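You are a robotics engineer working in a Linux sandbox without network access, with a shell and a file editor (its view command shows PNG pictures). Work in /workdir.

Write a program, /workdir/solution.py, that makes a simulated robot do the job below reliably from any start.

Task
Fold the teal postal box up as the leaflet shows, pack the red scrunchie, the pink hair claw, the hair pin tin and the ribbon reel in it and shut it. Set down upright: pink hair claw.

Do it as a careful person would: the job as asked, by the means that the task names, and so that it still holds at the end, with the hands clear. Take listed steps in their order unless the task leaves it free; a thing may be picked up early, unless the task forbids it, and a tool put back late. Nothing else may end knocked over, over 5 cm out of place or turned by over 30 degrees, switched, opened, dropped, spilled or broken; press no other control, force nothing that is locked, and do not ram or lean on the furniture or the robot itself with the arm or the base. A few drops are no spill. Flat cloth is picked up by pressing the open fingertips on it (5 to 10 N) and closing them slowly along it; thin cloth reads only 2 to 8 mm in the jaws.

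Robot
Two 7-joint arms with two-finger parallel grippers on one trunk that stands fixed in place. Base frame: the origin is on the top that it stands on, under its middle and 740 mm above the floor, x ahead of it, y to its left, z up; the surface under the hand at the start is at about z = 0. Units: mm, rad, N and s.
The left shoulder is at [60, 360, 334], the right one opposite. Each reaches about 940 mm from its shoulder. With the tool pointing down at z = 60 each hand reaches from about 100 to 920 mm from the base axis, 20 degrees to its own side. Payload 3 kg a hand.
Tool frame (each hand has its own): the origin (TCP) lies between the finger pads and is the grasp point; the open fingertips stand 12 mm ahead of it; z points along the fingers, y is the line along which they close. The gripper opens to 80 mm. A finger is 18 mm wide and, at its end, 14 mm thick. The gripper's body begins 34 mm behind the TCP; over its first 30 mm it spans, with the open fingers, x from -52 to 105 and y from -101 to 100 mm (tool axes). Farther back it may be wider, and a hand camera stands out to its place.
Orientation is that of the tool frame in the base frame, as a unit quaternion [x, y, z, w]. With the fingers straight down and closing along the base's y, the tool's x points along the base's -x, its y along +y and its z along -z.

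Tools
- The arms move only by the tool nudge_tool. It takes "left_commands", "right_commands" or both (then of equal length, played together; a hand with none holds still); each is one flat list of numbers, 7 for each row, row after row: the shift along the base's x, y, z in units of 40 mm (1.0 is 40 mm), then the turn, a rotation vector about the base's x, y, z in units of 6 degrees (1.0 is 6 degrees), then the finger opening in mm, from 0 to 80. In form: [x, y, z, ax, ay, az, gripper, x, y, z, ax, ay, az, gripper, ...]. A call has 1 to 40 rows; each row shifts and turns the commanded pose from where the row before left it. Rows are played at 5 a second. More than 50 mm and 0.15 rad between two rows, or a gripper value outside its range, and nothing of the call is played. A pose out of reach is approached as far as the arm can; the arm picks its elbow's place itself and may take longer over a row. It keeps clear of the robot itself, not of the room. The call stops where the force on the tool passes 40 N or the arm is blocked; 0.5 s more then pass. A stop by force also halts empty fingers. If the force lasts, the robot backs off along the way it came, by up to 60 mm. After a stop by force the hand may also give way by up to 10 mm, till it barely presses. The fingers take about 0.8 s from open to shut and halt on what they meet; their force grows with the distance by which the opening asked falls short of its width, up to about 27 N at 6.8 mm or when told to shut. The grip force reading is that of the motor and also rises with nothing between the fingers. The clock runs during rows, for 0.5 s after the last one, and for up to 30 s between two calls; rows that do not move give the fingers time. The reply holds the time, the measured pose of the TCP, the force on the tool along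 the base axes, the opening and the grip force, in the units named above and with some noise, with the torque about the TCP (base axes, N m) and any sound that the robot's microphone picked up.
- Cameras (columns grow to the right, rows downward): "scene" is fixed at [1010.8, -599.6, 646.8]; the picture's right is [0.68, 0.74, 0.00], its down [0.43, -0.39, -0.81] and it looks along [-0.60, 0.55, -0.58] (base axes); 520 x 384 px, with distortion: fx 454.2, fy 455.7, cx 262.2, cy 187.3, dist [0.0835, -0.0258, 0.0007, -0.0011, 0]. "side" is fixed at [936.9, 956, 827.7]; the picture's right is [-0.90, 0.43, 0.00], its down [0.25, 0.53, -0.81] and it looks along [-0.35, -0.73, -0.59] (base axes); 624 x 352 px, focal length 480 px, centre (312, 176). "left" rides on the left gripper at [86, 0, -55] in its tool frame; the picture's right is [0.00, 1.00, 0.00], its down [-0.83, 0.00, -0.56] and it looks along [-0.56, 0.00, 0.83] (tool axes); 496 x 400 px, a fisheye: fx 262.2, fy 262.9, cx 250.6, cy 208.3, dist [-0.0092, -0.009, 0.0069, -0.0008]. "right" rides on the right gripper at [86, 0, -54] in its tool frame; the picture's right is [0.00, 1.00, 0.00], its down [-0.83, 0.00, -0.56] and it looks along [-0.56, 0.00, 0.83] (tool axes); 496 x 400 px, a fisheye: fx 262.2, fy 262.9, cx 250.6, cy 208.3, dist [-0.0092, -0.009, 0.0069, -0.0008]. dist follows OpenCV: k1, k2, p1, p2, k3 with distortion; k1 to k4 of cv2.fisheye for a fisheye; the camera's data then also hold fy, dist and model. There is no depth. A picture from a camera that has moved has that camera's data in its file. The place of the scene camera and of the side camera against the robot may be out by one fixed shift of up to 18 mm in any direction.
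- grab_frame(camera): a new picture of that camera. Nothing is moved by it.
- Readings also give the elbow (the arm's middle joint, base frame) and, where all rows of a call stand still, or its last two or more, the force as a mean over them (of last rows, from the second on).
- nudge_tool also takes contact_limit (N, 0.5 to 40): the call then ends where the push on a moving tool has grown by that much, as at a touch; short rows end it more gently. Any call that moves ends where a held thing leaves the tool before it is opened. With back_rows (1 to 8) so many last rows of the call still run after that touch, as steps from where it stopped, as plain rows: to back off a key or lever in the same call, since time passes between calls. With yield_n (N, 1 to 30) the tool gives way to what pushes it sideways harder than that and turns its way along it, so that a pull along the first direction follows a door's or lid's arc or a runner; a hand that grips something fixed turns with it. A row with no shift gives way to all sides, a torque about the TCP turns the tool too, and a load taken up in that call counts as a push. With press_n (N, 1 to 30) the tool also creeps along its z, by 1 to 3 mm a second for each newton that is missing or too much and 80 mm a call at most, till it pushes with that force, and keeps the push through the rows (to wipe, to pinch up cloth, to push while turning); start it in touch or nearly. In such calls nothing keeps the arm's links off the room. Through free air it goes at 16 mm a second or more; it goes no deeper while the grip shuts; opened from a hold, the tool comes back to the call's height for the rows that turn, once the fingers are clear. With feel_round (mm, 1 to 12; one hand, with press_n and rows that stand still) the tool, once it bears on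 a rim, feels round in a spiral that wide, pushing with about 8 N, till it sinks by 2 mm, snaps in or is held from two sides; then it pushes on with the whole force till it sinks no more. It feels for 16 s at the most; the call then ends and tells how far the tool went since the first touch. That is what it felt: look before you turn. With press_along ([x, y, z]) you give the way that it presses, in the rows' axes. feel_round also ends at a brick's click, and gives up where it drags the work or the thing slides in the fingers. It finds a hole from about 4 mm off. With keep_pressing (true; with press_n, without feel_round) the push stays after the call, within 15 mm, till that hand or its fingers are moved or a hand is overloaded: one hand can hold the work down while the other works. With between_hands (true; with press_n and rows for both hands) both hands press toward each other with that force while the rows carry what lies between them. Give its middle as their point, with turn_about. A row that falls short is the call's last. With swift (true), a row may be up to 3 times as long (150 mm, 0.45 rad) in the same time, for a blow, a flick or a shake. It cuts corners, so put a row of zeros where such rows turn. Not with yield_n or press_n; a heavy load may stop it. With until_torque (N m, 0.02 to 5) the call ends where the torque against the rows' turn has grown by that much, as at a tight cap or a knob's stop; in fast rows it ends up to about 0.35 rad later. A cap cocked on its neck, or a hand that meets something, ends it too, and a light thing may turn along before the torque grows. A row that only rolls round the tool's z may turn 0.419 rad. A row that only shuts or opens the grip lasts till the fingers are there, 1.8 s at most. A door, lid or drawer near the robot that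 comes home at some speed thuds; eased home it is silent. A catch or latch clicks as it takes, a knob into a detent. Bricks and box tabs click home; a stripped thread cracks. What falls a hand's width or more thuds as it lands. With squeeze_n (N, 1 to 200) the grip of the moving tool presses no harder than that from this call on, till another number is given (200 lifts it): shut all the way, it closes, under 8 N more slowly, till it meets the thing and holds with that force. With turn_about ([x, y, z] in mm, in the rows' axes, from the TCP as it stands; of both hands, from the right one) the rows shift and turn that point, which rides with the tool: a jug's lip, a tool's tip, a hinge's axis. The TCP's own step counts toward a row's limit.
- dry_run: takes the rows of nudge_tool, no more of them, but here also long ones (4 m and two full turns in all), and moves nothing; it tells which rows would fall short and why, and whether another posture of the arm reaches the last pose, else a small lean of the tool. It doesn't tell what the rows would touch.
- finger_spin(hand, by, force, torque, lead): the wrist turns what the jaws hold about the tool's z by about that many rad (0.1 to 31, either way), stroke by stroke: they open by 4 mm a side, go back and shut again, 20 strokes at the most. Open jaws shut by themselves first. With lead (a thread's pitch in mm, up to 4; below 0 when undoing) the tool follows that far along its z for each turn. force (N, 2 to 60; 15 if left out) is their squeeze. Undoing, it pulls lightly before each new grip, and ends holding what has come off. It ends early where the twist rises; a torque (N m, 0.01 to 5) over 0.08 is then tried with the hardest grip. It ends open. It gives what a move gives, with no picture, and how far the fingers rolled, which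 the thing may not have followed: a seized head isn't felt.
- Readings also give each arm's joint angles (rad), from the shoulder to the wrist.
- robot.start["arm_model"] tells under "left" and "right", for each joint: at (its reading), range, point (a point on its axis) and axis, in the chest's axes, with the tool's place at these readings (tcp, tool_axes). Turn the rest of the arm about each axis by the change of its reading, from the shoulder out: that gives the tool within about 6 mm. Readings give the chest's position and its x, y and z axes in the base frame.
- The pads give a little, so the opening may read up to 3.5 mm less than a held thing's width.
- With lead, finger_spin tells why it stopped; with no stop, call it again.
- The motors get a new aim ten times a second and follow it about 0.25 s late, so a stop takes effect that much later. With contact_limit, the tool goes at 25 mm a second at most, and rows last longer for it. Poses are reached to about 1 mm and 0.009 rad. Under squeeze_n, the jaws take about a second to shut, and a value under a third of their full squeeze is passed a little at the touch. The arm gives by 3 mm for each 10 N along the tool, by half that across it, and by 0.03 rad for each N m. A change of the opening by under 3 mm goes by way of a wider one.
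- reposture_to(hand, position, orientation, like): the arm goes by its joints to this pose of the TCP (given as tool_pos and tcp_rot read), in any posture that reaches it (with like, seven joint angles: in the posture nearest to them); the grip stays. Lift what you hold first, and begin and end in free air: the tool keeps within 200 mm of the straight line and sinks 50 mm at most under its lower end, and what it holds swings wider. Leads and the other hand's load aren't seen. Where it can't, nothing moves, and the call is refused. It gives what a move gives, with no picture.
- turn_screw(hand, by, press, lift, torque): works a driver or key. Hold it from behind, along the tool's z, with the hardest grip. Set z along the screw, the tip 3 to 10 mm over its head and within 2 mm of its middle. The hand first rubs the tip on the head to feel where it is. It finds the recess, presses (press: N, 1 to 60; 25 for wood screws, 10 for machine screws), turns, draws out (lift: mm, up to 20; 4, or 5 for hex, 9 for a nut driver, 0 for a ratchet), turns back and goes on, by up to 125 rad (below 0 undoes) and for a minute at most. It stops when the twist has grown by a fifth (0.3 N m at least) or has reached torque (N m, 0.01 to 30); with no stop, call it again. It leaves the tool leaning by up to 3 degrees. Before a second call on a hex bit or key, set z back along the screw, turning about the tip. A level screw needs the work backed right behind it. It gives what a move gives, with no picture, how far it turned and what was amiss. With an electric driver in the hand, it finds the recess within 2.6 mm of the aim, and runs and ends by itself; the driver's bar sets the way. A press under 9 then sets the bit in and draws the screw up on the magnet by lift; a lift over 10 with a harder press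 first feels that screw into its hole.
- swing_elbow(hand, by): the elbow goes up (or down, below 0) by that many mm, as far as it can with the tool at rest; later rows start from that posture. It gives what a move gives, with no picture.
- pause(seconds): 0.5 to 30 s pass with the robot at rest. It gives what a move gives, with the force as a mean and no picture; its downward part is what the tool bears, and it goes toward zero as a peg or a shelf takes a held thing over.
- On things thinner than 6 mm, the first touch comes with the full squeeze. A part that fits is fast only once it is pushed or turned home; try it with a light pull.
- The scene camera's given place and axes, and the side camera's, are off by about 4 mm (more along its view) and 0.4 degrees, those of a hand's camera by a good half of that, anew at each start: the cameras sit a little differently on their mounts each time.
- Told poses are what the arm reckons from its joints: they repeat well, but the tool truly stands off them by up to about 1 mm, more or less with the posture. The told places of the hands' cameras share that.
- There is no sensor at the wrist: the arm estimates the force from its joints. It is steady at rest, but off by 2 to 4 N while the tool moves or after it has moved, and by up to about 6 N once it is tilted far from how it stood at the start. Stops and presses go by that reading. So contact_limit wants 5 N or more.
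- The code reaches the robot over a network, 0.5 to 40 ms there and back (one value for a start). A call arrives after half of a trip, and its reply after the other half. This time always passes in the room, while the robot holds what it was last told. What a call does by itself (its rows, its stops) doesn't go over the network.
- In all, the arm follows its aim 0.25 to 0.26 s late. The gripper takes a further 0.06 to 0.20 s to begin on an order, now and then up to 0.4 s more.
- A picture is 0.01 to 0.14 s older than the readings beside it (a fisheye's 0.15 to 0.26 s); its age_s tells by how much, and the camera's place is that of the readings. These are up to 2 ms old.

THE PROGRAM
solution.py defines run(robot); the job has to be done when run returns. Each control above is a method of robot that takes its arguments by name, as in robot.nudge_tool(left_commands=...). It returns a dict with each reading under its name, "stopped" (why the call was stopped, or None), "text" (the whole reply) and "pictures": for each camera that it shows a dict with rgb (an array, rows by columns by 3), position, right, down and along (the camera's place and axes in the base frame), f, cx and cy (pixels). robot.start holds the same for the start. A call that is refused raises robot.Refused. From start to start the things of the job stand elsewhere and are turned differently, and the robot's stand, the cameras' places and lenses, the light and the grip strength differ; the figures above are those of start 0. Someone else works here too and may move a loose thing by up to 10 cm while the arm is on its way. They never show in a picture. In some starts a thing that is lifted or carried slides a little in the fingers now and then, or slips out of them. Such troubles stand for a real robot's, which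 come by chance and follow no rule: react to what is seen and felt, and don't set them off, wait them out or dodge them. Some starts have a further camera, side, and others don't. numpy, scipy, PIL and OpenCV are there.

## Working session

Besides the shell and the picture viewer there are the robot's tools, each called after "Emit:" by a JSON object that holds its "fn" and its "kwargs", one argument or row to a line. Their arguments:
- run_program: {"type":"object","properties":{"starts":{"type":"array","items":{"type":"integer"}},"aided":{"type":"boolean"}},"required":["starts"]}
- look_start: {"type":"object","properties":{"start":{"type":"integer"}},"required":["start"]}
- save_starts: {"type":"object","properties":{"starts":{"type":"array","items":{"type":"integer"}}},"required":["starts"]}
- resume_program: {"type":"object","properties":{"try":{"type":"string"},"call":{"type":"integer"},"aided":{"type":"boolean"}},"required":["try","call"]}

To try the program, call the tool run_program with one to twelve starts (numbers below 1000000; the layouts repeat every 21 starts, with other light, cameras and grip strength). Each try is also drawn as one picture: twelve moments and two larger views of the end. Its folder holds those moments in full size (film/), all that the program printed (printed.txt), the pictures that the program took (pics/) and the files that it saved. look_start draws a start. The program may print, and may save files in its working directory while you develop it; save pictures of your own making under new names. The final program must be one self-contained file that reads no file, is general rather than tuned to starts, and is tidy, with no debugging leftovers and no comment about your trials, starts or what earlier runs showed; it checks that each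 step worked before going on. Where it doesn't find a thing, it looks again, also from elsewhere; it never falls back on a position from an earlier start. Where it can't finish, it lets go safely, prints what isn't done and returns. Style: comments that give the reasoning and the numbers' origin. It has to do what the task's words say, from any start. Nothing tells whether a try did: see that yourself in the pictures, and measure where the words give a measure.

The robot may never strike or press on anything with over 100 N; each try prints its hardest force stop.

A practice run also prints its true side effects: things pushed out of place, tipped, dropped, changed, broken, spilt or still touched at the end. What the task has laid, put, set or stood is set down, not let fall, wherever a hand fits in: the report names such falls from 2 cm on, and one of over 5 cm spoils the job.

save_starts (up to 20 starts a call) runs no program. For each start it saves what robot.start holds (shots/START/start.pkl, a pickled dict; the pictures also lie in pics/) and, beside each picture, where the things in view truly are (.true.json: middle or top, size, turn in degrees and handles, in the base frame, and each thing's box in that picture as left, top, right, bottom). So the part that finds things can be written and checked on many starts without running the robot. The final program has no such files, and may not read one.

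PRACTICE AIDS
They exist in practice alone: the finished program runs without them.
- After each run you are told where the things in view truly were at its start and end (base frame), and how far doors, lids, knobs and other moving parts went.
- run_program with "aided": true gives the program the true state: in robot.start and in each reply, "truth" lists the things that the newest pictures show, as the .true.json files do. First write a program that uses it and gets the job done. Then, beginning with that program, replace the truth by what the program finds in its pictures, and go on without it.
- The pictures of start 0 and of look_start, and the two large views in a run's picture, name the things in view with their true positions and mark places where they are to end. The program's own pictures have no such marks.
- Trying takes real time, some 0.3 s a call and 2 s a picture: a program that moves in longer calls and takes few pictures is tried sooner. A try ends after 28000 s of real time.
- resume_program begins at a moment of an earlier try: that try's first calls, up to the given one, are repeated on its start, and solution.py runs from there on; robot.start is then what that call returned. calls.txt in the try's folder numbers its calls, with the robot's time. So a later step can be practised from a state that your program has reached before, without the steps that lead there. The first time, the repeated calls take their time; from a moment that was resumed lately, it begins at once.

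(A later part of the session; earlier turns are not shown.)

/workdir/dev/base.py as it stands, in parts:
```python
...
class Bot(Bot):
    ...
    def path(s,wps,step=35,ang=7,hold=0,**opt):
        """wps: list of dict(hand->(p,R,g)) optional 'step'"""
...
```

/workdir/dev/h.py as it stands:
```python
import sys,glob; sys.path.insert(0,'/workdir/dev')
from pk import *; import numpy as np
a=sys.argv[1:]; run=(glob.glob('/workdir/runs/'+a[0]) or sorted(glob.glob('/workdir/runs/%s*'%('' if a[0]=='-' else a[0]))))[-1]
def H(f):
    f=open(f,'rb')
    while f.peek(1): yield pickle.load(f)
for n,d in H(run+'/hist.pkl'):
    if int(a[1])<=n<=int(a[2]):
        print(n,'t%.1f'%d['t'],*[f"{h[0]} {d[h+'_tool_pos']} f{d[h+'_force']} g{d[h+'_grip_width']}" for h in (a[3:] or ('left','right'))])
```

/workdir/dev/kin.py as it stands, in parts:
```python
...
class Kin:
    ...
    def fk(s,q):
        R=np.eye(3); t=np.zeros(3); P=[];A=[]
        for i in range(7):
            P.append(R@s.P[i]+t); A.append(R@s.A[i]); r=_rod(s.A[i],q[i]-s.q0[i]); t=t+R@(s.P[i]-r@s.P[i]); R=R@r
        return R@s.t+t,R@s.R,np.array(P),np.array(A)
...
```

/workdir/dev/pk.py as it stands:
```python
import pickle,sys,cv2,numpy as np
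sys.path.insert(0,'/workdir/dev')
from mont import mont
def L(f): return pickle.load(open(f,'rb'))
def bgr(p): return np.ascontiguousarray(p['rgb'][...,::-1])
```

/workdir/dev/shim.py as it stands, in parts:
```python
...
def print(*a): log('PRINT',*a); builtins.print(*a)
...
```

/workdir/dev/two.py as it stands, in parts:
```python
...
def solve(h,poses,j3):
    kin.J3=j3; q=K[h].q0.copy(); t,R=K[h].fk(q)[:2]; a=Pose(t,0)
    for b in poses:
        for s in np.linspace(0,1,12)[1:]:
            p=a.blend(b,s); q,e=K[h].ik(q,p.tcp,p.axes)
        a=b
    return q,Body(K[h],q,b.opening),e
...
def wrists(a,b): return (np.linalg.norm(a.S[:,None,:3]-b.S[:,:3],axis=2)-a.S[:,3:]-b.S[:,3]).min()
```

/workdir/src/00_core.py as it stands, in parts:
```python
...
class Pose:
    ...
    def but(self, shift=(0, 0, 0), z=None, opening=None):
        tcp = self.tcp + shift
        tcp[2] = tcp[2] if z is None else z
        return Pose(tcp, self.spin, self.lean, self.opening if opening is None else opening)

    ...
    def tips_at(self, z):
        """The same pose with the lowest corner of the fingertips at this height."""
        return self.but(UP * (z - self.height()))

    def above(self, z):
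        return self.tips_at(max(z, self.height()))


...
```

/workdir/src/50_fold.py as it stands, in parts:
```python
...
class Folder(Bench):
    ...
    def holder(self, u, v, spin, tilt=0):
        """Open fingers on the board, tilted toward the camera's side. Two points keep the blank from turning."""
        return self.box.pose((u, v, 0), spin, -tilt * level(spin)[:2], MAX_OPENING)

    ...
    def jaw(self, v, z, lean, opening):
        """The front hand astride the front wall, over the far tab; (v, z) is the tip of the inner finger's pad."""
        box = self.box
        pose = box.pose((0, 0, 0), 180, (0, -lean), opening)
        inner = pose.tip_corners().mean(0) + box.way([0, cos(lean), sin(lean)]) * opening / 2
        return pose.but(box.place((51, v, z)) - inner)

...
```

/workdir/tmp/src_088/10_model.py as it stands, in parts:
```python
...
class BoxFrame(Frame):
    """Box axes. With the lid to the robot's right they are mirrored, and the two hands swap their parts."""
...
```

```bash
cd /workdir && cat src/60_pack.py src/80_run.py; cat dev/two.py; cat dev/near.py
```

```text
# With the tips this high they pass over the tray's 12 mm rim, and the palm stays clear of the walls of the box.
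GRIP_HEIGHT = 12.5
OVER_WALLS, CARRY_HEIGHT = 58, 72


class Packer(Folder):
    """Takes the goods from the tray to the box."""

    def __init__(self, robot):
        super().__init__(robot)
        self.packer = None  # the hand that packs
        self.corners, self.vacated = {}, []

    def plan_packing(self, box):
        """An arm works best about 400 mm from its foot; under 300 its elbow swings out behind the table. The corners
        farthest from the tray are filled first, so that no good is carried over another."""
        tray = np.mean([good.origin for good in self.goods.values()], 0)
        self.packer = min(HANDS, key=lambda hand: abs(np.linalg.norm(tray - ARM_FEET[hand]) - 400))
        corners = [(u, v, 0) for u in (NEAR, FAR) for v in (FRONT, BACK)]
        self.corners = dict(zip(GOODS, sorted(corners, key=lambda corner: box.local(tray) @ corner)))

    def locate(self, name, spin, height):
        """Looks for a good where it was last, then from higher up and from other sides."""
        last = self.goods[name].origin
        easy = easy_spin(self.packer, last)
        for spin, height, within in ((spin, height, 150), (easy, 260, 250), (easy + 90, 330, 350), (easy - 90, 330, 350)):
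            # The camera stands 86 mm beside the fingers, so with them beyond the good it is nearly over it.
            eye = clear_of_robot(self.packer, Pose(last + 35 * level(spin) + UP * height, spin, opening=MAX_OPENING))
            if not self.arms.reaches(self.packer, eye):
                continue
            self.arms.hover({self.packer: eye}, height=height - TIP_AHEAD)
            if height > 100:
                self.arms.raise_elbow(self.packer)
            good = find_good(self.view(self.packer), self.leaflet, name, last, within)
            if good:
                self.goods[name] = good
                return np.linalg.norm(good.origin - last)
        raise Unfinished(f"the {name} was not found")

    def room(self, name, low, high):
        """How far the low points stay from the other goods (25 mm in radius), and the high ones from the walls,
        which all stand within 5 mm of a square 186 mm across."""
        others = np.array([good.origin for other, good in self.goods.items() if other != name])
        return min(np.linalg.norm((low - others[:, None])[..., :2], axis=-1).min() - 25,
                   np.abs(np.abs(self.box.local(high)[:, :2]).max(1) - 93).min() - 5)

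    def choose_grip(self, name):
        """The grip in reach that leaves the fingers the most room, or None if there is none for them. Close to
        the robot the hand has to lean away from it, which it does about the line along which it closes."""
        good, grips = self.goods[name], []
        easy = easy_spin(self.packer, good.origin)
        for spin in good.heading + np.arange(-360, 361, 90 if name == CLAW else 10):
            by_ends = name == CLAW and abs(wrap(spin - good.heading, 180)) > 45
            opening, jaws = 64 if by_ends else min(GOODS[name][1] + 18, 72), Frame(good.origin, spin)
            # A finger is 14 mm thick at its tip and stands out by 26 mm at the height of the walls.
            low, high = [jaws.place([(x, y, 0) for x in (-9, 9) for y in np.linspace(-1, 1, 25) * (opening / 2 + out)])
                         for out in (FINGER_THICK, 26)]
            room = self.room(name, low, high)
            if room > -2 and abs(spin - easy) < 150:
                grips.append((min(room, 25) - abs(spin - easy) / 10 - 50 * by_ends, spin, opening))
        for lean in (0, 12, 20, 28):
            for _, spin, opening in sorted(grips, reverse=True)[:12]:
                away = np.copysign(lean, (self.box.origin - good.origin) @ level(spin)) * level(spin)
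                grip = Pose(good.origin, spin, away, opening).tips_at(GRIP_HEIGHT)
                # The arm keeps a little further from the pole than a dry run tells.
                if self.arms.reaches(self.packer, grip, grip.but(10 * unit(POLE - good.origin))):
                    return grip
        if grips:
            raise Unfinished(f"the {name} is out of reach")
        return None

    def draw_free(self, name):
        """Slides a good that has fallen into a corner out of it. The lower fingertip presses on its top and takes it
        along as the fingers open; the other stays by the wall and keeps the box from following."""
        arms, hand, at = self.arms, self.packer, self.goods[name].origin
        way = max((level(self.box.heading + angle) for angle in range(0, 360, 90)),
                  key=lambda way: self.room(name, [at + 20 * way], [at + 20 * way]))
        easy = easy_spin(hand, at)
        top = Pose(at + 4 * way, easy + wrap(bearing(way) + 90 - easy, 180), 7 * way).tips_at(GOODS[name][0] + 12)
        arms.move(hand, top.above(OVER_WALLS), top.above(OVER_WALLS), top, step=10, free=True)
        arms.press(hand, 8, settle=12)
        on, across = arms.aim[hand], way * cos(7) - UP * sin(7)
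        arms.press(hand, 8, -UP, *[on.but(across * opening / 2, opening=opening) for opening in range(4, 45, 4)])

    def route(self, start, goal):
        """The way up and over to a place. It enters the box across the middle of a wall: in a corner, the fingers
        could not get round a good that had slipped."""
        poses = [start.but(UP * 8), start.above(CARRY_HEIGHT), goal.above(CARRY_HEIGHT)]
        outside, inside = np.abs(self.box.local([start.tcp, goal.tcp])[:, :2])
        if outside.max() > 130 > inside.max():
            gate, axis = self.box.local(poses[-1].tcp) * (0.4, 0.4, 1), outside.argmax()
            gate[axis] = np.copysign(130, self.box.local(start.tcp)[axis])
            poses.insert(2, Pose(self.box.place(gate), goal.spin))
        return poses

    def holds(self, name):
        return self.arms.width(self.packer) > (1 if name == SCRUNCHIE else 10)  # the scrunchie squashes to 2 mm

    def carry(self, name, grip, goal):
        """Grips a good, carries it over the walls and sets it down. If something is in its way, it is taken back."""
        arms, hand = self.arms, self.packer
        arms.move(hand, grip.above(OVER_WALLS), grip.above(OVER_WALLS), free=True)
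        arms.move(hand, grip, step=5, settle=1, contact_limit=12, restarts=0)
        grip, goal = grip.but(opening=0), goal.but(opening=0)
        arms.move(hand, grip, settle=3)
        if not self.holds(name):
            raise Halted("the fingers closed on nothing")
        for place, limit in ((goal, 8), (grip, 15)):
            with suppress(Halted):
                arms.move(hand, *self.route(arms.aim[hand], place), step=25, settle=1, carrying=True)
                arms.move(hand, place, step=4, contact_limit=limit, restarts=0)
            # A good that has slid down in the fingers stands sooner.
            if not self.holds(name) or arms.aim[hand].height() < place.height() + 12:
                break
        mishap = "it slipped out" if not self.holds(name) else "its way was blocked" if place is grip else None
        self.goods[name] = Frame(arms.aim[hand].tcp, arms.aim[hand].spin)
        loose = arms.aim[hand].but(opening=max(arms.width(hand), GOODS[name][1]) + 9)
        arms.move(hand, loose, loose, loose.but(UP * 15), loose.above(CARRY_HEIGHT), free=True)
        if mishap:
            raise Halted(mishap)

    def inside(self, name):
        """Whether a good lies clear of the strip along the walls into which the wings and the flap come down."""
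        return np.abs(self.box.local(self.goods[name].origin)).max() < 78 - max(GOODS[name][1], 46) / 2

    def pack(self, name):
        hand, other = self.packer, HANDS[self.packer == "left"]
        self.look(hand, "back")
        self.arms.hover({other: self.aside(other)})
        for _ in range(5):
            self.locate(name, easy_spin(hand, self.goods[name].origin), 150)
            if self.locate(name, (self.choose_grip(name) or self.arms.aim[hand]).spin, 100) > 10:
                continue
            grip = self.choose_grip(name)
            if not grip:
                self.draw_free(name)
                break
            if grip.lean.any():
                # A leaning hand does not fit into the box: the good first goes where it can be taken upright.
                free = self.vacated[0] if self.vacated else grip.tcp + 80 * unit([*grip.lean, 0])
                self.carry(name, grip, grip.but((free - grip.tcp) * (1, 1, 0)))
            else:
                u, v, _ = self.corners[name]
                # With the hand across the corner, the fingers open between the neighbours and the walls.
                goal = self.box.pose((36 * u, 36 * v, GRIP_HEIGHT - 1.5), 45 * u * v)
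                easy = easy_spin(hand, goal.tcp)
                self.vacated.append(grip.tcp)
                self.carry(name, grip, Pose(goal.tcp, easy + wrap(goal.spin - easy, 180)))
                self.locate(name, self.arms.aim[hand].spin, 100)
                return self.inside(name)
        return False

    def count_goods(self):
        """Looks whether all goods are in the box, and packs again what is not."""
        view = self.look(self.packer, "back")
        seen = {name: find_good(view, self.leaflet, name, self.box.origin, 100) for name in GOODS}
        self.goods.update({name: good for name, good in seen.items() if good})
        missing = [name for name in GOODS if not (seen[name] and self.inside(name))]
        for name in missing:
            self.insist(f"packing the {name} again", self.pack, name)
        return not missing

    def clear_place(self, home):
        """Slides the shut box to the nearest free table that the leaflet does not cross on its way home."""
        box, outline = self.box, patch(-105, 105, -105, 105)
        way = self.leaflet.toward(home, np.linspace(0, 1, 12))

        def in_the_way(frame, margin):
            points = frame.place(outline)
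            return any((np.abs(leaflet.local(points)[:, :2]) < LEAFLET_HALF + margin).all(1).any() for leaflet in way)

        def cost(spot):
            # Within 330 mm of an arm's foot, the hand that slides the box would come under that arm's shoulder.
            cramped = max(0, *(330 - np.linalg.norm(spot.origin - foot) for foot in ARM_FEET.values()))
            return 20 * self.covered(spot, 1.25 * outline) + np.linalg.norm(spot.origin - box.origin) + cramped

        if not in_the_way(box, 5):
            return True
        spots = [BoxFrame(point, box.heading) for point in patch(100, box.origin[0], -520, 520)[::2]]
        goal = min((spot for spot in spots if not in_the_way(spot, 35)), key=cost)
        hand = min(HANDS, key=lambda hand: abs(np.linalg.norm(goal.origin - ARM_FEET[hand]) - 520))
        self.view_box(hand, self.spin_of(hand))
        self.drag(goal, {hand: (0, 0, 90 if hand == box.front_hand else -90)}, z=WALL + BOARD)
        self.box, on_top = goal, self.arms.aim[hand]
        self.arms.move(hand, on_top.but(UP * 10), Pose(on_top.tcp + UP * 25, on_top.spin), free=True)
        self.look(hand, v=0)
        return False


def plan(job):
    """The steps in their order, each as (what it does, method, arguments)."""
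    job.survey()
    home, (place, stand) = job.leaflet, job.work_place()
    job.plan_packing(job.lid_place(place))
    drawn_up = ("moving the lid into reach", job.tow, job.lid_place(place))
    steps = [
        ("moving the flat box into reach", job.bring_blank, place),
        ("measuring the flat box", job.calibrate),
        ("raising the far side", job.raise_side, FAR),
        ("raising the near side", job.raise_side, NEAR),
        ("folding the front ears", job.fold_ears, FRONT),
        ("folding the back ears", job.fold_ears, BACK),
        ("rolling the front wall", job.roll_front),
        drawn_up,
        ("folding the near wing", job.fold_wing, NEAR),
        drawn_up,
        ("folding the far wing", job.fold_wing, FAR),
        ("folding the flap", job.fold_flap),
        ("raising the back wall", job.raise_back),
    ]
    if place.skew:
        # To shut the lid, each arm has to come from its own end of the box. With the lid off the table, the box
        # has room to turn by 33 degrees before the leaflet.
        square = BoxFrame(place.place((6 - 26 * place.skew, -80, 0)), place.heading - 33 * place.skew * place.mirror)
        steps.append(("turning the box square to the robot", job.tow, square))
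    steps += [(f"packing the {name}", job.pack, name) for name in GOODS]
    steps += [("counting the goods", job.count_goods), ("shutting the lid", job.shut)]
    if stand:
        steps = [("standing the leaflet aside", job.carry_leaflet, stand), *steps,
                 ("moving the box from the leaflet's place", job.clear_place, home),
                 ("putting the leaflet back", job.carry_leaflet, home)]
    return steps


def run(robot):
    job, steps = Packer(robot), [("finding the things, folding, packing and shutting the box",)]
    try:
        steps = plan(job)
        while steps:
            job.insist(*steps[0])
            steps.pop(0)
        print("The box is folded, packed and shut.")
    except (Unfinished, Halted, robot.Refused) as reason:
        job.let_go()
        print(f"Stopped: {reason}. Not done: {'; '.join(step[0] for step in steps)}.")
import sys,glob,json; sys.path.insert(0,'/workdir/dev')
from pk import *; from kin import *
for _f in sorted(glob.glob('/workdir/src/[0-8]*.py')): exec(compile(open(_f).read(),_f,'exec'))
np.set_printoptions(precision=2,suppress=True,linewidth=200)
st=L('/workdir/shots/0/start.pkl'); K={h:Kin(st,h) for h in HANDS}
import kin
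def solve(h,poses,j3):
    kin.J3=j3; q=K[h].q0.copy(); t,R=K[h].fk(q)[:2]; a=Pose(t,0)
    for b in poses:
        for s in np.linspace(0,1,12)[1:]:
            p=a.blend(b,s); q,e=K[h].ik(q,p.tcp,p.axes)
        a=b
    return q,Body(K[h],q,b.opening),e
def gap(a,b): return min(a.sd(b.X),b.sd(a.X))
def wrists(a,b): return (np.linalg.norm(a.S[:,None,:3]-b.S[:,:3],axis=2)-a.S[:,3:]-b.S[:,3]).min()
import sys,glob; sys.path.insert(0,'/workdir/dev')
from pk import *; from kin import *
np.set_printoptions(precision=2,suppress=True,linewidth=200)
a=sys.argv[1:]; run=(glob.glob('/workdir/runs/'+a[0]) or sorted(glob.glob('/workdir/runs/%s*'%a[0])))[-1]
def H(f):
    f=open(f,'rb')
    while f.peek(1): yield pickle.load(f)
st=L('/workdir/shots/0/start.pkl'); K={h:Kin(st,h) for h in('left','right')}
for n,d in H(run+'/hist.pkl'):
    if str(n) in a[1:]:
        B={h:Body(K[h],np.array(d[h+'_joint angles']),d[h+'_grip_width']) for h in K}
        l,r=B['left'],B['right']; D=np.linalg.norm(l.X[:,None,:3]-r.X[:,:3],axis=2)-l.X[:,3:]-r.X[:,3]; i,j=np.unravel_index(D.argmin(),D.shape)
        print(n,'arms %.0f'%D.min(),l.X[i].round(),r.X[j].round(),'self %.0f %.0f'%(l.selfd(),r.selfd()),'xmax',[(b.M[(b.M[:,0]+b.M[:,3]).argmax()]).round() for b in(l,r)])
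        print('  ',d['left_joint angles'],d['right_joint angles']); print('  ',[x[:300] for x in d['text'].split('\n') if 'short' in x or 'stopped' in x or 'leant' in x])
```

```bash
cd /workdir && python3 dev/near.py 100_start61 172 173 174 175 176 177 178 179; python3 dev/h.py 100_start61 168 182; cat dev/kin.py | head -80
```

```text
172 arms 42 [495.  -9. 186.  18.] [538. -45. 164.   0.] self 280 376 xmax [array([495.,  -9., 186.,  18.]), array([ 665., -165.,  282.,   47.])]
   [0.351, 0.457, 0.414, 2.313, -0.435, 0.443, 0.414] [-0.436, 0.92, 0.876, 1.885, -0.337, 0.883, -3.449]
   []
173 arms 40 [495.  -9. 180.  18.] [538. -45. 164.   0.] self 278 376 xmax [array([495.,  -9., 180.,  18.]), array([ 665., -165.,  282.,   47.])]
   [0.36, 0.473, 0.401, 2.311, -0.449, 0.424, 0.424] [-0.436, 0.92, 0.876, 1.885, -0.339, 0.883, -3.449]
   []
174 arms 41 [495.  -7. 178.  18.] [529. -37. 141.   0.] self 277 376 xmax [array([495.,  -7., 178.,  18.]), array([ 665., -165.,  282.,   47.])]
   [0.361, 0.475, 0.398, 2.313, -0.45, 0.421, 0.426] [-0.436, 0.92, 0.876, 1.885, -0.339, 0.883, -3.449]
   []
175 arms 3 [494.  -8. 178.  18.] [507. -17. 163.   0.] self 277 333 xmax [array([494.,  -8., 178.,  18.]), array([ 670., -137.,   98.,    0.])]
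   [0.363, 0.475, 0.398, 2.313, -0.452, 0.421, 0.428] [-0.134, 0.728, 0.593, 2.023, -0.705, 0.597, -3.054]
   []
176 arms 13 [413. -14. 279.  54.] [ 469. -120.  244.   58.] self 279 333 xmax [array([495.,  -7., 196.,  18.]), array([ 670., -137.,   98.,    0.])]
   [0.333, 0.428, 0.435, 2.325, -0.408, 0.461, 0.393] [-0.134, 0.728, 0.593, 2.023, -0.705, 0.595, -3.054]
   []
177 arms 3 [422. -21. 279.  54.] [ 469. -120.  244.   58.] self 289 333 xmax [array([503., -15., 196.,  18.]), array([ 670., -136.,   98.,    0.])]
   [0.34, 0.45, 0.431, 2.285, -0.407, 0.482, 0.389] [-0.134, 0.728, 0.593, 2.023, -0.707, 0.595, -3.054]
   ['left hand out of reach, approached as far as the arm can: row 2 (row 2: the arm would meet the other arm; short by 7.0 mm and 0.0 rad)']
178 arms 2 [421. -22. 279.  54.] [ 469. -120.  244.   58.] self 289 333 xmax [array([503., -16., 196.,  18.]), array([ 670., -136.,   98.,    0.])]
   [0.342, 0.452, 0.431, 2.283, -0.408, 0.482, 0.391] [-0.134, 0.728, 0.593, 2.023, -0.707, 0.595, -3.054]
   ['left hand out of reach, approached as far as the arm can: row 1 (row 1: the arm would meet the other arm; short by 6.0 mm and 0.0 rad)']
179 arms 1 [422. -23. 277.  54.] [ 469. -120.  244.   58.] self 290 333 xmax [array([504., -17., 194.,  18.]), array([ 670., -136.,   98.,    0.])]
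   [0.346, 0.459, 0.426, 2.279, -0.414, 0.478, 0.393] [-0.134, 0.728, 0.593, 2.023, -0.707, 0.595, -3.054]
   ['left hand out of reach, approached as far as the arm can: row 1 (row 1: the arm would meet the other arm; short by 20.0 mm and 0.0 rad)']
168 t383.8 l [422.0, -34.5, 15.2] f[-2.5, 4.2, 20.2] g80.0 r [606.9, -113.2, 69.3] f[0.6, -1.4, 2.5] g60.5
169 t386.5 l [422.0, -34.6, 15.2] f[-2.2, 3.8, 20.0] g80.0 r [579.7, -89.7, 65.0] f[1.2, -0.9, 4.3] g54.1
170 t390.2 l [412.1, -13.6, 70.1] f[0.5, 0.1, -0.3] g80.0 r [579.5, -89.6, 64.9] f[2.3, 1.5, 3.3] g54.1
171 t391.3 l [412.8, -13.2, 64.8] f[0.5, 0.0, 0.5] g80.0 r [579.5, -89.6, 64.8] f[2.5, 2.0, 3.0] g54.1
172 t392.8 l [413.7, -14.4, 61.8] f[0.3, 2.2, 11.2] g79.0 r [579.8, -90.3, 64.7] f[2.2, 1.6, 3.0] g54.4
173 t394.3 l [413.3, -14.6, 55.4] f[-0.3, 1.5, 9.7] g62.7 r [579.8, -90.3, 64.5] f[2.0, 1.7, 2.9] g54.1
174 t395.8 l [413.5, -14.6, 54.7] f[0.6, 0.9, 14.0] g62.1 r [579.8, -90.3, 64.5] f[1.9, 1.7, 2.9] g54.1
175 t398.0 l [413.4, -14.4, 54.6] f[0.5, 0.5, 13.4] g62.1 r [577.8, -87.5, 38.1] f[0.4, 2.3, 4.7] g36.8
176 t399.1 l [412.8, -12.9, 72.2] f[0.6, -0.5, -1.8] g70.1 r [577.8, -87.6, 37.9] f[1.0, 2.3, 3.9] g36.8
177 t400.0 l [421.4, -20.4, 72.1] f[-0.8, 0.1, 1.1] g70.1 r [577.9, -87.7, 37.9] f[1.1, 2.3, 3.9] g36.8
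178 t400.7 l [421.2, -21.3, 72.1] f[-0.1, -0.1, 1.4] g70.1 r [577.9, -87.7, 37.9] f[0.9, 1.9, 4.0] g36.8
179 t401.4 l [421.8, -21.2, 69.4] f[0.7, -0.6, 2.0] g70.1 r [577.9, -87.7, 37.9] f[1.0, 1.8, 3.7] g36.8
180 t402.9 l [421.8, -21.0, 112.5] f[0.6, 0.7, -0.7] g80.0 r [577.9, -87.7, 37.8] f[1.1, 1.6, 3.8] g36.8
181 t404.8 l [421.5, -21.3, 112.2] f[0.7, 0.8, 0.0] g80.0 r [577.5, -87.9, 112.6] f[0.7, 0.8, -0.7] g50.9
182 t406.6 l [339.0, 50.4, 112.1] f[1.0, -0.5, 1.7] g80.0 r [660.9, -159.4, 112.8] f[0.8, 1.6, 0.6] g50.9
import numpy as np
from scipy.spatial.transform import Rotation
def _rod(a,t):
    K=np.array([[0,-a[2],a[1]],[a[2],0,-a[0]],[-a[1],a[0],0]]); return np.eye(3)+np.sin(t)*K+(1-np.cos(t))*K@K
import os; J3=float(os.environ.get('J3',0))
class Kin:
    def __init__(s,start,h):
        m=start['arm_model'][h]; c=np.array(start['chest position'])
        s.q0=np.array(m['at']); s.rng=np.array(m['range']); s.P=np.array(m['point'])+c; s.A=np.array(m['axis']); s.A/=np.linalg.norm(s.A,axis=1)[:,None]
        s.t=np.array(m['tcp'])+c; s.R=Rotation.from_matrix(np.array(m['tool_axes']).T).as_matrix(); s.h=h
    def fk(s,q):
        R=np.eye(3); t=np.zeros(3); P=[];A=[]
        for i in range(7):
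            P.append(R@s.P[i]+t); A.append(R@s.A[i]); r=_rod(s.A[i],q[i]-s.q0[i]); t=t+R@(s.P[i]-r@s.P[i]); R=R@r
        return R@s.t+t,R@s.R,np.array(P),np.array(A)
    def ik(s,q,p,R):
        q=q.copy()
        for it in range(25):
            t,Rt,P,A=s.fk(q); e=np.r_[(p-t)/1000,0.3*Rotation.from_matrix(R@Rt.T).as_rotvec()]
            if np.abs(e).max()<2e-4 and it: break
            J=np.vstack([np.cross(A,(t-P)/1000).T,0.3*A.T]); Ji=J.T@np.linalg.inv(J@J.T+1e-4*np.eye(6))
            z=np.eye(7)[2]*(J3-q[2])*0.7*(it<4)+0.3*(np.clip(q,s.rng[:,0]+0.15,s.rng[:,1]-0.15)-q)
            dq=Ji@e+(np.eye(7)-Ji@J)@z; q=np.clip(q+dq/max(1,np.abs(dq).max()/0.2),s.rng[:,0],s.rng[:,1])
        return q,np.abs(e).max()*1000
def boxpts(c,h,R=np.eye(3),d=12):
    g=[np.linspace(-x,x,max(2,int(2*x/d)+1)) for x in h]; G=np.stack(np.meshgrid(*g),-1).reshape(-1,3)
    G=G[(np.abs(np.abs(G)-h)<1e-6).sum(1)>=2]; return c+G@R.T
CAMR=_rod([0,1,0],np.radians(-34))
HB=[((0,0,-47),(20,101,13),np.eye(3)),((0,0,-83),(24,101,23),np.eye(3)),((0,0,-85),(31,35,23),np.eye(3)),((-41,0,-65),(11,16,21),np.eye(3)),((93,0,-65),(12,12,12),CAMR),((55,0,-80),(32,5,12),np.eye(3)),((0,-70,-115),(8,31,10),np.eye(3))]
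HP=np.vstack([boxpts(np.array(c),np.array(h,float),R) for c,h,R in HB])
def fingers(g): return [((0,s*(g/2+7),3),(9,7,9),np.eye(3)) for s in(-1,1)]+[((0,s*(g/2+16),-26),(10.5,10,8),np.eye(3)) for s in(-1,1)]
def sdbox(X,c,h,R):
    d=np.abs((X-c)@R)-h; return np.linalg.norm(np.maximum(d,0),axis=-1)+np.minimum(d.max(-1),0)
class Body:
    def __init__(s,kin,q,g):
        t,R,P,A=kin.fk(q); s.t,s.R,s.g=t,R,g
        seg=lambda a,b,r,n:[(*(a+(b-a)*k),r) for k in np.linspace(0,1,n)]
        T=lambda *x:t+R@np.array(x,float)
        S=seg(T(0,0,-145),T(0,0,-245),47,5)+[(*T(-45,45,-128),24),(*T(-58,58,-124),18)]
        fa=P[4]-A[4]*(A[4]@(P[4]-P[3]))
        s6=A[5]*(1 if kin.h=='left' else -1)
        S+=seg(T(0,0,-207),P[5],54,3)+[(*(P[5]-s6*70),58)]+seg(P[5]-s6*70,(P[5]+fa)/2,50,4)+seg((P[5]+fa)/2,fa,62,4)+[(*(P[3]+k*A[3]*50),62) for k in(-1,1)]
        s.nfore=len(S)
        S+=seg(P[2],P[1],68,5)+seg(P[0],P[0]-[0,0,240],75,4)
        s.S=np.array(S); s.H=t+HP@R.T
        s.F=t+np.vstack([boxpts(np.array(c),np.array(h,float),r,9) for c,h,r in fingers(g)])@R.T
        s.X=np.vstack([s.S,np.c_[np.vstack([s.H,s.F]),np.zeros(len(s.H)+len(s.F))]])
        s.M=np.vstack([s.X[:s.nfore],s.X[len(S):]])
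    def sd(s,X):
        L=(X[:,:3]-s.t)@s.R
        d=np.min([sdbox(L,np.array(c),np.array(h),r) for c,h,r in HB+fingers(s.g)],0)
        return (np.minimum(d,(np.linalg.norm(X[:,None,:3]-s.S[:,:3],axis=2)-s.S[:,3]).min(1))-X[:,3]).min()
    def selfd(s):
        X=np.vstack([s.S[:11],s.X[len(s.S):]]); S=s.S[-6:]
        return (np.linalg.norm(X[:,None,:3]-S[:,:3],axis=2)-S[:,3]-X[:,3:]).min()
def leaflet_sd(X,c,yaw):
    R=_rod([0,0,1],np.radians(yaw)); L=(X[:,:3]-[c[0],c[1],0])@R
    n=np.array([0,-0.866,0.5])
    d=np.stack([np.abs(L[:,0])-210,L[:,2]-265,(L-[0,-96.5,0])@n,L[:,1]-96.5],1)
    return (np.hypot(np.maximum(d[:,0],0),np.maximum(d[:,1:].max(1),0))+np.minimum(d.max(1),0)-X[:,3]).min()
```

```bash
cd /workdir && cat dev/shim.py dev/head.py; cat dev/state; cat dev/odd; cat tmp/b3
```

```text
import builtins, pickle, time
np.set_printoptions(precision=1, suppress=True, linewidth=200)
NAMES=['left side','right side','left front ear','right front ear','left back ear','right back ear','front wall','wall top','inner wall','back wall','lid','left lid wing','right lid wing','lid flap']
SHORT=['LS','RS','LFE','RFE','LBE','RBE','FW','WT','IW','BW','LID','LW','RW','FL']
def log(*a):
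    with open('log.txt','a') as f: builtins.print(*a,file=f)
class Spy:
    def __init__(s,r):
        s.r=r; s.T={}; s.start=r.start; s.Refused=r.Refused; s.n=0; s.last={}; s.hist=[]; s.strict=True; s.bad=0; s.fake=type(r).__name__=='Fake'; s.take(r.start)
    def take(s,d):
        for t in d.get('truth') or []: s.T[t['name'].replace('teal postal box ','')]=t
        N={t['name'].replace('teal postal box ','') for t in d.get('truth') or []}
        if 'lid' in N and 'back wall' not in N and 'teal postal box' in s.T:
            p=true_frame(s.T).local(s.T['lid']['pivot']); s.T['back wall']=dict(now=np.degrees(np.arctan2(p[2]-2*s.T['teal postal box']['centre'][2]+2,p[1]-96.6)),pivot=[0,0,0])
        if d.get('stopped'): log('  STOP',s.n,d['stopped'].replace('(the readings are from after the stop)','').replace('; the commanded pose is now the measured one',''))
        for l in d.get('text','').split('\n'):
            if s.n and l.strip() and not l.startswith(('t:','left_','right_','chest','stopped in','played all','taken','stops so far','left joints','right joints','head pan','every row is','hardest press')) and 'pics/' not in l: log('  TXT',s.n,l[:260])
        if 'left_tool_pos' in d and not s.fake:
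            pickle.dump((s.n,{k:v for k,v in d.items() if k not in('pictures','truth')}),open('hist.pkl','ab'))
        return d
    def __getattr__(s,k):
        f=getattr(s.r,k)
        def g(*a,**kw):
            s.n+=1; d=s.take(f(*a,**kw))
            if 'limit' in str(d.get('stopped')) and 'contact_limit' not in kw and s.strict: raise SystemExit
            s.bad+=('out of reach' in d.get('text','') or bool(d.get('stopped')))
            if s.strict and (s.bad>4 or s.T.get('teal postal box',{}).get('tilt',0)>6): log('ABORT'); raise SystemExit
            return d
        return g
def true_frame(T):
    B=T['teal postal box']; c=np.array(B['centre']); y=np.radians(B['yaw'])
    P=[(0,0,*c[:2])]+[(u,v,*T[n]['pivot'][:2]) for n,u,v in(('left side',-91.6,0),('right side',91.6,0),('front wall',0,-96.5),('back wall',0,96.6)) if n in T and np.hypot(*(np.array(T[n]['pivot'])-c-turn(UP,B['yaw'])@[u,v,0])[:2])<2.5]
    P=np.array(P); a=P[:,0]+1j*P[:,1]; w=P[:,2]+1j*P[:,3]
    r=np.sum((w-w.mean())*np.conj(a-a.mean()))+3300*np.exp(1j*y); r/=abs(r); o=w.mean()-r*a.mean()
    return BoxFrame((o.real,o.imag),np.degrees(np.angle(r)))
def note(job,tag='',full=False):
    s=job.robot
    if s.fake: s.r.mark(tag); return
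    d=job.arms.reading; txt=''; fr=getattr(job,'box',None)
    if 'teal postal box' in s.T:
        fr=true_frame(s.T); A={k:s.T[n]['now'] for k,n in zip(SHORT,NAMES) if n in s.T}
        txt="box %.0f %.0f %.1f"%(*fr.origin[:2],bearing(fr.u))+(' TILT%d'%s.T['teal postal box']['tilt'] if s.T['teal postal box']['tilt'] else '')+' '+' '.join('%s%.0f'%(k,v) for k,v in A.items() if full or abs(v-s.last.get(k,0))>0.9)
        for k,v in A.items():
            if abs(v-s.last.get(k,0))>0.9: s.last[k]=v
    if fr is not None:
        for k,h in(('F',fr.front_hand),('K',fr.lid_hand)):
            txt+=' |%s %.0f %.0f %.1f f %.0f %.0f %.0f g%.0f'%(k,*fr.local(job.arms.measured(h).tip_corners().mean(0)),*job.arms.force(h)@fr.axes,job.arms.width(h))
    log('#%d t%.0f'%(s.n,d['t']),tag,txt)
def snap(job,*cams):
    for c in cams:
        d=job.robot.grab_frame(camera=c)
        if not job.robot.fake: pickle.dump((d['pictures'][c],dict(job.robot.T)),open('s%03d_%s.pkl'%(job.robot.n,c),'wb'))
def tab(job,tag=''):
    if job.robot.fake: return
    T=job.robot.T; f,w,i=[T.get(n,{}).get('now',90) for n in('front wall','wall top','inner wall')]; d=lambda a:np.array([-cos(a),sin(a)])
    p=np.array([-96.5,1.5])+49*d(f)+6.8*d(f+w)+50.2*d(f+w+i); h=job.box.front_hand; fr=true_frame(T)
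    log('#%d'%job.robot.n,tag,'FW%.1f WT%.1f IW%.1f tab %.1f %.1f'%(f,w,i,*p),'|F %.1f %.1f %.1f f %.0f %.0f %.0f g%.1f %.0fN'%(*fr.local(job.arms.measured(h).tip_corners().mean(0)),*job.arms.force(h)@fr.axes,job.arms.width(h),job.arms.reading[h+'_grasp_force']))

def true_angles(T,box):
    R,Lf=('right','left')[::box.mirror]; N={'front':'front wall','rim':'wall top','inner':'inner wall','back':'back wall','lid':'lid','flap':'lid flap'}
    for s,w in((1,R),(-1,Lf)): N.update({('side',s):w+' side',('ear',s,-1):w+' front ear',('ear',s,1):w+' back ear',('wing',s):w+' lid wing'})
    return {k:T[n]['now'] for k,n in N.items() if n in T}
def _view(self,hand):
    if self.robot.fake: return None
    p=self.robot.grab_frame(camera=hand)['pictures'][hand]; b=self.box
    pickle.dump((p,dict(self.robot.T),self.mounts[hand].copy(),b and (b.origin,b.heading),dict(self.angles)),open('s%03d_%s.pkl'%(self.robot.n,hand),'wb'))
    return View(p,self.mounts[hand])
Bench.view=_view
_fit=fit_box; _sh=[0]
def fit_box(*a,**k):
    r=_fit(*a,**k); _sh[0]=r[2] if len(a)>3 else _sh[0] if k else max(_sh[0],r[2])
    if len(a)>3: log('  cal',r[0].origin,'%.1f'%r[0].heading,' '.join('%.2f'%x for x in r[2]),*a[3])
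    return r
_measure=Bench.measure
def _m(self,view,names,*box,**k):
    import sys
    _sh[0]=[0]; ok=_measure(self,view,names,*box,**k); T=self.robot.T; who=sys._getframe(1).f_code.co_name+':'+sys._getframe(2).f_code.co_name
    txt='#%d t%.0f %s %.2f box %.0f %.0f %.1f'%(self.robot.n,self.arms.reading['t'],who,_sh[0][0],*self.box.origin[:2],wrap(self.box.heading)); A={}
    if 'teal postal box' in T: f=true_frame(T); A=true_angles(T,f); txt+=' err %.1f %.1f %.1f'%(*f.local(self.box.origin)[:2],wrap(self.box.heading-f.heading))
    log(txt,' '.join('%s %.0f'%(n if isinstance(n,str) else n[0],self.angles[n])+('/%.0f'%A[n] if n in A else '') for n in names),'' if ok else 'BAD'); return ok
Bench.measure=_m
def print(*a): log('PRINT',*a); builtins.print(*a)
def resume(robot,mounts=None):
    job=Job(Spy(robot))
    for c in('scene',): job.robot.grab_frame(camera=c)
    return job
_loc=Packer.locate
def _l(self,name,*a):
    r=_loc(self,name,*a); t=self.robot.T.get(name); g=self.goods[name]
    log('#%d t%.0f'%(self.robot.n,self.arms.reading['t']),name,self.box.local(g.origin)[:2],'moved %.0f'%r,*(('err',g.origin[:2]-t['centre'][:2],'z',t['centre'][2],'tilt',t.get('tilt'),'%.0f'%wrap(g.heading-t['yaw'],180) if name==CLAW else '') if t else ())); return r
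Packer.locate=_l
_re=Arms.raise_elbow
def _r(self,hand,*x):
    a=self.reading; _re(self,hand,*x); b=self.reading; k=hand+'_joint angles'
    if a is not b: log('  elbow',self.robot.n,hand,np.array(a[k])[:3],np.array(b[k])[[0,1,2,4]],'%.1fs'%(b['t']-a['t']))
Arms.raise_elbow=_r
_sa=search_angle
def search_angle(v,b,A,name,ch):
    r=_sa(v,b,A,name,ch)
    if name=='lid': log('  lid search',r)
    return r
Job=globals().get('Job',Packer)
def run(robot):
    job=Job(Spy(robot)); a=job.arms
#!/usr/bin/env python3
# state RUN CALL: lines that restore the job as at the first picture after that call (else the last before)
import sys,glob,re; sys.path.insert(0,'/workdir/dev')
from pk import *
F=sorted(glob.glob('/workdir/runs/%s*/s[0-9]*t.pkl'%sys.argv[1])); f=([x for x in F if int(re.search(r'/s(\d+)_',x)[1])>int(sys.argv[2])] or F[-1:])[0]
for h in('left','right'): print("    job.mounts[%r][:]=%s"%(h,L([x for x in F if h in x][-1])[2].round(3).tolist()))
_,_,_,b,A=L(f)[:5]; print("    job.box=BoxFrame(%s,%.2f); job.angles=%s; box=job.box; F,K=box.front_hand,box.lid_hand"%(b[0].round(2).tolist(),b[1],{k:round(float(v),1) for k,v in A.items()}))
cd /workdir/runs; r=${1:--}; [ $r = - ] && r=$(ls | tail -1 | cut -c1-3); for d in $r*; do echo "== $d"; python3 - $d/log.txt <<'P'
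import sys,re,collections
C=collections.Counter(); D=collections.Counter(); sh=1; er=0
for l in open(sys.argv[1]):
    m=re.match(r'#(\d+) t\d+ (\w+):(\w+) (\S+) box (\S+) (\S+) (\S+)(?: err (\S+) (\S+) \S+)? (.*)',l); g=re.match(r'#(\d+) t\d+ .*?(\w+) \[.*moved (\d+)',l)
    if m and 'BAD' not in l:
        sh=min(sh,float(m[4])); er=max(er,abs(float(m[8] or 0)),abs(float(m[9] or 0)))
        if m[2]=='look': C[m[3]]+=1
    elif g and int(g[3])<15: C[g[2]]+=1
    elif re.search(r'^  elbow|would fall short|  cal |STOP.*as much as was asked|PRINT.*stopped in|lid search (8[68]|90)|click, click|STOP [12]?\d\d .*left the tool',l): pass
    elif D.update([k:=re.sub(r'[\d.]+','',l)]) or D[k]<=2+3*('limit' in l): print(' ',re.sub(r'out of reach, approached as far as the arm can: |stopped in |the force on the tool passed its |\|F.*','',l.strip())[:150])
N=dict(bring_blank=1,raise_side=2,fold_ears=2,tow=1,fold_wing=2,fold_flap=1,raise_back=1,pack=4,count_goods=1,is_shut=1,reel=3,tin=3,scrunchie=3,claw=3,clear_place=1)
print('  share %.2f err %.1f extra:'%(sh,er),{k:v-N.get(k,0) for k,v in C.items() if v>N.get(k,0)})
P
done
    job.mounts['left'][:]=[-1.112, -0.558, -5.971, 0.185, -0.038, 0.019]
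    job.mounts['right'][:]=[0.604, 1.185, 0.631, -0.132, -0.117, -0.07]
    job.box=BoxFrame([430.18, 22.97, 0.0],179.46); job.angles={('side', 1): 90.0, ('side', -1): 90.0, ('ear', 1, -1): 90.0, ('ear', -1, -1): 90.0, ('ear', 1, 1): 93.1, ('ear', -1, 1): 92.9, 'front': 90.0, 'rim': 90.0, 'inner': 90.0, ('wing', -1): 93.2, ('wing', 1): 92.7, 'flap': 75.8, 'back': 36.9, 'lid': 13.2}; box=job.box; F,K=box.front_hand,box.lid_hand
    job.robot.strict=False; h='right'; eye=a.aim[h]
    for lean in (12,20,28):
        for spin in (60,75,89,104):
            g=Pose((56,186,0),spin,-lean*level(spin),42).tips_at(GRIP_HEIGHT)
            ok=[int(a.reaches(h,g.but(s))) for s in((0,0,0),(-8,0,0),(0,8,0),(0,0,-8))]; res='-'
            if ok[0]:
                try:
                    a.move(h,g.above(OVER_WALLS),g.above(OVER_WALLS),free=True); a.move(h,g,step=5,settle=1,contact_limit=12,restarts=0); res='ok'
                except Halted as e: res=str(e)[:80]
                res+=' %s %s'%(a.measured(h).tcp-g.tcp,a.reading[h+'_joint angles'])
                with suppress(Halted): a.move(h,a.aim[h].above(OVER_WALLS),eye,free=True)
            log('RES',lean,spin,ok,res)
```

```bash
cd /workdir && grep -n "roll_front" runs/100_start103/log.txt | head; python3 dev/h.py 100_start103 150 185 | cut -c1-150
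```

```text
15:#117 t287 glance:roll_front 0.93 box 484 -59 47.7 err 1.0 2.8 -0.3  
16:#144 t329 glance:roll_front 0.91 box 486 -62 48.2 err 1.3 1.2 -0.2 inner 27/32 
150 t342.6 l [417.4, -1.9, 62.8] f[-2.7, 3.5, 11.7] g79.0 r [583.2, -80.5, 64.6] f[0.1, 2.3, 4.5] g53.6
151 t344.1 l [417.6, -1.4, 57.1] f[-0.2, 3.6, 10.6] g62.8 r [583.2, -80.5, 64.6] f[0.0, 2.4, 4.3] g53.6
152 t345.6 l [417.7, -1.6, 56.6] f[0.0, 4.5, 14.0] g62.5 r [583.2, -80.5, 64.6] f[0.2, 2.5, 4.4] g53.6
153 t347.7 l [417.9, -1.7, 56.6] f[0.3, 4.4, 12.9] g62.3 r [580.8, -77.8, 37.1] f[-1.5, 1.1, 5.1] g37.1
154 t348.8 l [416.8, -1.5, 73.1] f[1.0, 3.5, 1.2] g70.4 r [581.0, -78.1, 37.2] f[-1.0, 0.8, 5.8] g37.3
155 t349.9 l [430.3, -11.7, 71.8] f[-0.1, 3.9, 1.9] g70.4 r [581.0, -78.1, 37.2] f[-0.9, 0.2, 5.9] g37.3
156 t351.1 l [430.3, -12.9, 17.6] f[2.5, 3.0, 1.1] g70.4 r [581.0, -78.2, 37.2] f[-1.2, 0.1, 5.7] g37.3
157 t352.4 l [430.4, -12.8, 15.4] f[3.2, 2.7, 6.2] g70.4 r [581.1, -78.2, 37.2] f[-1.0, -0.1, 5.6] g37.3
158 t354.1 l [430.4, -12.9, 15.3] f[0.1, 6.0, 16.1] g70.4 r [581.1, -78.2, 37.2] f[-0.9, -0.3, 5.4] g37.3
159 t356.1 l [431.1, -13.2, 15.9] f[2.8, 3.8, 1.7] g70.4 r [587.9, -83.2, 33.6] f[1.3, 0.3, 5.8] g26.3
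160 t358.0 l [430.8, -13.2, 15.3] f[-1.5, 7.6, 15.2] g70.2 r [588.8, -84.1, 33.7] f[3.0, 0.7, 2.5] g21.8
161 t359.0 l [430.7, -13.2, 15.3] f[-1.2, 7.3, 15.5] g70.0 r [588.9, -84.1, 30.5] f[2.8, 0.0, 12.1] g21.8
162 t360.9 l [429.9, -12.8, 15.3] f[-3.8, 8.2, 16.7] g70.6 r [592.6, -87.3, 29.6] f[16.7, -9.0, 10.8] g9.4
163 t361.6 l [430.0, -12.9, 15.3] f[-2.3, 8.8, 16.1] g70.6 r [592.8, -87.5, 29.5] f[4.6, -1.6, 13.6] g8.8
164 t362.5 l [430.2, -13.0, 15.4] f[-2.2, 8.0, 16.5] g70.6 r [592.8, -87.5, 29.4] f[2.3, 1.8, 2.4] g9.0
165 t364.0 l [430.9, -13.2, 15.4] f[-2.1, 8.1, 16.0] g70.6 r [593.7, -87.1, 25.5] f[-0.5, 1.1, 14.8] g9.2
166 t365.5 l [431.3, -13.5, 15.4] f[-0.4, 6.9, 15.1] g70.6 r [594.1, -87.1, 20.9] f[-5.8, -3.4, 30.2] g9.2
167 t368.6 l [431.5, -13.5, 15.4] f[0.5, 6.3, 15.1] g70.6 r [595.6, -85.7, 20.5] f[-0.9, 0.4, 29.7] g9.2
168 t371.8 l [431.7, -13.5, 15.4] f[0.4, 6.6, 14.0] g70.6 r [596.1, -85.1, 19.9] f[-0.7, 1.4, 30.1] g9.4
169 t374.9 l [431.9, -13.5, 15.5] f[1.1, 6.3, 13.8] g70.6 r [596.2, -84.7, 19.2] f[0.3, 0.3, 30.2] g9.4
170 t378.0 l [432.0, -13.5, 15.5] f[0.7, 5.7, 13.6] g70.6 r [596.4, -84.4, 18.8] f[0.6, 0.7, 30.4] g9.4
171 t379.3 l [431.9, -13.6, 15.5] f[0.4, 5.5, 14.4] g70.4 r [595.5, -84.2, 18.8] f[2.9, 4.3, 26.6] g16.4
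172 t380.8 l [432.0, -13.6, 15.4] f[0.5, 5.5, 14.1] g70.6 r [595.4, -84.2, 18.6] f[3.1, 3.9, 29.2] g16.4
173 t383.9 l [431.9, -13.8, 15.6] f[0.6, 5.8, 13.4] g70.6 r [595.2, -84.3, 17.8] f[2.0, 5.6, 27.5] g16.4
174 t385.2 l [431.9, -13.9, 15.5] f[0.8, 5.5, 13.6] g70.4 r [592.0, -88.2, 28.4] f[0.3, 1.5, 1.5] g16.4
175 t386.9 l [356.3, 54.3, 69.6] f[1.9, 1.5, -0.2] g70.4 r [591.9, -87.9, 28.4] f[0.4, 1.7, 1.8] g16.4
176 t388.2 l [356.5, 54.1, 69.6] f[0.7, 1.7, -0.1] g70.4 r [592.1, -88.0, 82.8] f[2.2, 1.9, 2.7] g30.2
177 t394.6 l [388.5, 345.3, 142.3] f[-0.1, -0.4, 0.7] g70.4 r [535.9, -146.9, 97.2] f[2.0, 2.2, 0.7] g40.3
178 t397.7 l [388.6, 345.2, 142.2] f[0.6, 0.6, 0.3] g70.4 r [535.3, -147.9, 39.9] f[-1.0, 0.5, 3.4] g9.4
179 t400.6 l [388.6, 345.2, 142.2] f[0.9, 0.4, 1.0] g70.4 r [643.9, -257.3, 39.8] f[1.0, 1.3, 3.1] g9.4
180 t402.1 l [388.6, 345.2, 142.3] f[0.4, 0.8, 1.4] g70.4 r [644.6, -257.7, 22.3] f[-1.4, 3.1, 3.4] g18.4
181 t404.8 l [388.5, 345.2, 142.4] f[0.7, 0.8, 1.9] g70.4 r [646.5, -257.6, 18.2] f[-7.6, 0.5, 27.5] g18.4
182 t406.9 l [388.6, 345.2, 142.2] f[1.6, 2.1, 2.0] g70.4 r [641.2, -257.0, 80.9] f[-1.8, 0.2, 1.8] g30.4
183 t411.0 l [528.2, -101.3, 264.2] f[2.1, 3.0, 0.3] g79.9 r [826.9, -423.7, 142.4] f[0.3, 1.9, 0.5] g30.4
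185 t415.1 l [451.4, 31.3, 99.5] f[1.5, 4.3, -1.5] g79.9 r [826.9, -423.5, 142.5] f[1.4, 1.8, 1.0] g30.4
```

```bash
cd /workdir && cat > tmp/t1.py <<'E'
import sys; sys.path.insert(0,'/workdir/dev')
from two import *
class J(Folder):
    def __init__(s,b): s.box=b
for c,h in (((480,-75),48),((486,-62),48),((500,-85),0),((440,-20),-48)):
    j=J(BoxFrame(c,h)); print(c,h,j.box.skew)
    for jr in (0.2,0.4,0.6,0.75,0.9,1.1):
        row=[]
        qr,br,e=solve('right',[j.jaw(-63,24,0,37).above(100),j.jaw(-63,24,0,37)],jr)
        for jl in (0,0.25,0.45,0.7,1.0):
            g=[]
            for z in (60,30,3):
                p=j.holder(0,75,-90).but(opening=70).tips_at(z)
                ql,bl,e=solve('left',[p.above(100),p],jl); g.append(wrists(bl,br))
            row.append(min(g))
        print('  ',jr,np.array(row).round(),qr,K['right'].fk(qr)[2][3].round())
E
python3 tmp/t1.py; grep -h "roll_front" runs/*start8/log.txt runs/*start29/log.txt runs/*start50/log.txt| tail -4
```

```text
(480, -75) 48 1
   0.2 [-38. -38. -38. -38. -38.] [ 0.28  0.61  0.18  2.07 -0.23  0.48 -3.34] [ 294. -277.  547.]
   0.4 [-23. -23. -23. -23. -23.] [ 0.09  0.64  0.36  2.06 -0.45  0.51 -3.19] [ 308. -308.  541.]
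   0.6 [-8. -8. -8. -8. -8.] [-0.1   0.71  0.55  2.04 -0.67  0.58 -3.06] [ 322. -342.  529.]
   0.75 [2. 2. 2. 2. 2.] [-0.23  0.77  0.69  2.02 -0.83  0.65 -2.96] [ 332. -370.  516.]
   0.9 [11. 11. 11. 11. 11.] [-0.35  0.87  0.83  2.   -0.99  0.74 -2.88] [ 341. -399.  496.]
   1.1 [21. 21. 21. 21. 21.] [-0.5   1.03  1.01  1.98 -1.19  0.9  -2.79] [ 351. -440.  459.]
(486, -62) 48 1
   0.2 [-37. -37. -37. -37. -37.] [ 0.3   0.63  0.19  2.03 -0.23  0.5  -3.33] [ 297. -271.  541.]
   0.4 [-22. -22. -22. -22. -22.] [ 0.11  0.67  0.37  2.02 -0.45  0.54 -3.18] [ 311. -303.  535.]
   0.6 [-7. -7. -7. -7. -7.] [-0.07  0.73  0.55  2.   -0.67  0.6  -3.05] [ 326. -336.  523.]
   0.75 [3. 3. 3. 3. 3.] [-0.21  0.8   0.69  1.98 -0.83  0.67 -2.96] [ 336. -364.  509.]
   0.9 [12. 12. 12. 12. 12.] [-0.33  0.89  0.83  1.96 -0.99  0.76 -2.87] [ 346. -393.  489.]
   1.1 [21. 21. 21. 21. 21.] [-0.47  1.06  1.02  1.94 -1.19  0.92 -2.79] [ 356. -433.  451.]
(500, -85) 0 0
   0.2 [34. 34. 34. 34. 34.] [ 0.17  0.51  0.17  2.27 -0.23  0.38 -2.6 ] [ 280. -307.  570.]
   0.4 [34. 34. 34. 34. 34.] [-0.02  0.54  0.35  2.25 -0.45  0.41 -2.45] [ 290. -338.  565.]
   0.6 [34. 34. 34. 34. 34.] [-0.22  0.6   0.53  2.23 -0.67  0.47 -2.3 ] [ 300. -371.  556.]
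   0.75 [34. 34. 34. 34. 34.] [-0.36  0.66  0.66  2.21 -0.83  0.54 -2.2 ] [ 307. -400.  545.]
   0.9 [34. 34. 34. 34. 34.] [-0.5   0.74  0.8   2.19 -0.98  0.62 -2.11] [ 313. -431.  528.]
   1.1 [34. 34. 34. 34. 34.] [-0.66  0.9   0.98  2.17 -1.18  0.77 -2.01] [ 319. -476.  495.]
(440, -20) -48 -1
   0.2 [32. 34. 34. 34. 34.] [ 0.42  0.36  0.14  2.58 -0.24  0.21 -1.51] [ 226. -274.  602.]
   0.4 [32. 34. 34. 34. 34.] [ 0.22  0.38  0.3   2.57 -0.47  0.24 -1.34] [ 240. -295.  599.]
   0.6 [32. 34. 34. 34. 34.] [ 0.02  0.41  0.46  2.55 -0.69  0.28 -1.19] [ 254. -320.  594.]
   0.75 [32. 34. 34. 34. 34.] [-0.14  0.46  0.6   2.53 -0.85  0.34 -1.08] [ 266. -342.  587.]
   0.9 [32. 34. 34. 34. 34.] [-0.3   0.52  0.73  2.51 -1.    0.41 -0.98] [ 278. -369.  578.]
   1.1 [32. 34. 34. 34. 34.] [-0.49  0.64  0.91  2.48 -1.18  0.54 -0.87] [ 294. -411.  556.]
#116 t275 glance:roll_front 0.82 box 561 123 -45.0 err 0.2 0.7 0.2  
#133 t300 glance:roll_front 0.80 box 563 122 -45.0 err 2.4 -1.6 -0.0 inner 11/14 
#116 t275 glance:roll_front 0.90 box 557 132 -43.4 err -2.3 2.0 0.4  
#133 t300 glance:roll_front 0.93 box 560 132 -43.2 err -0.2 0.2 0.3 inner 12/15 
```

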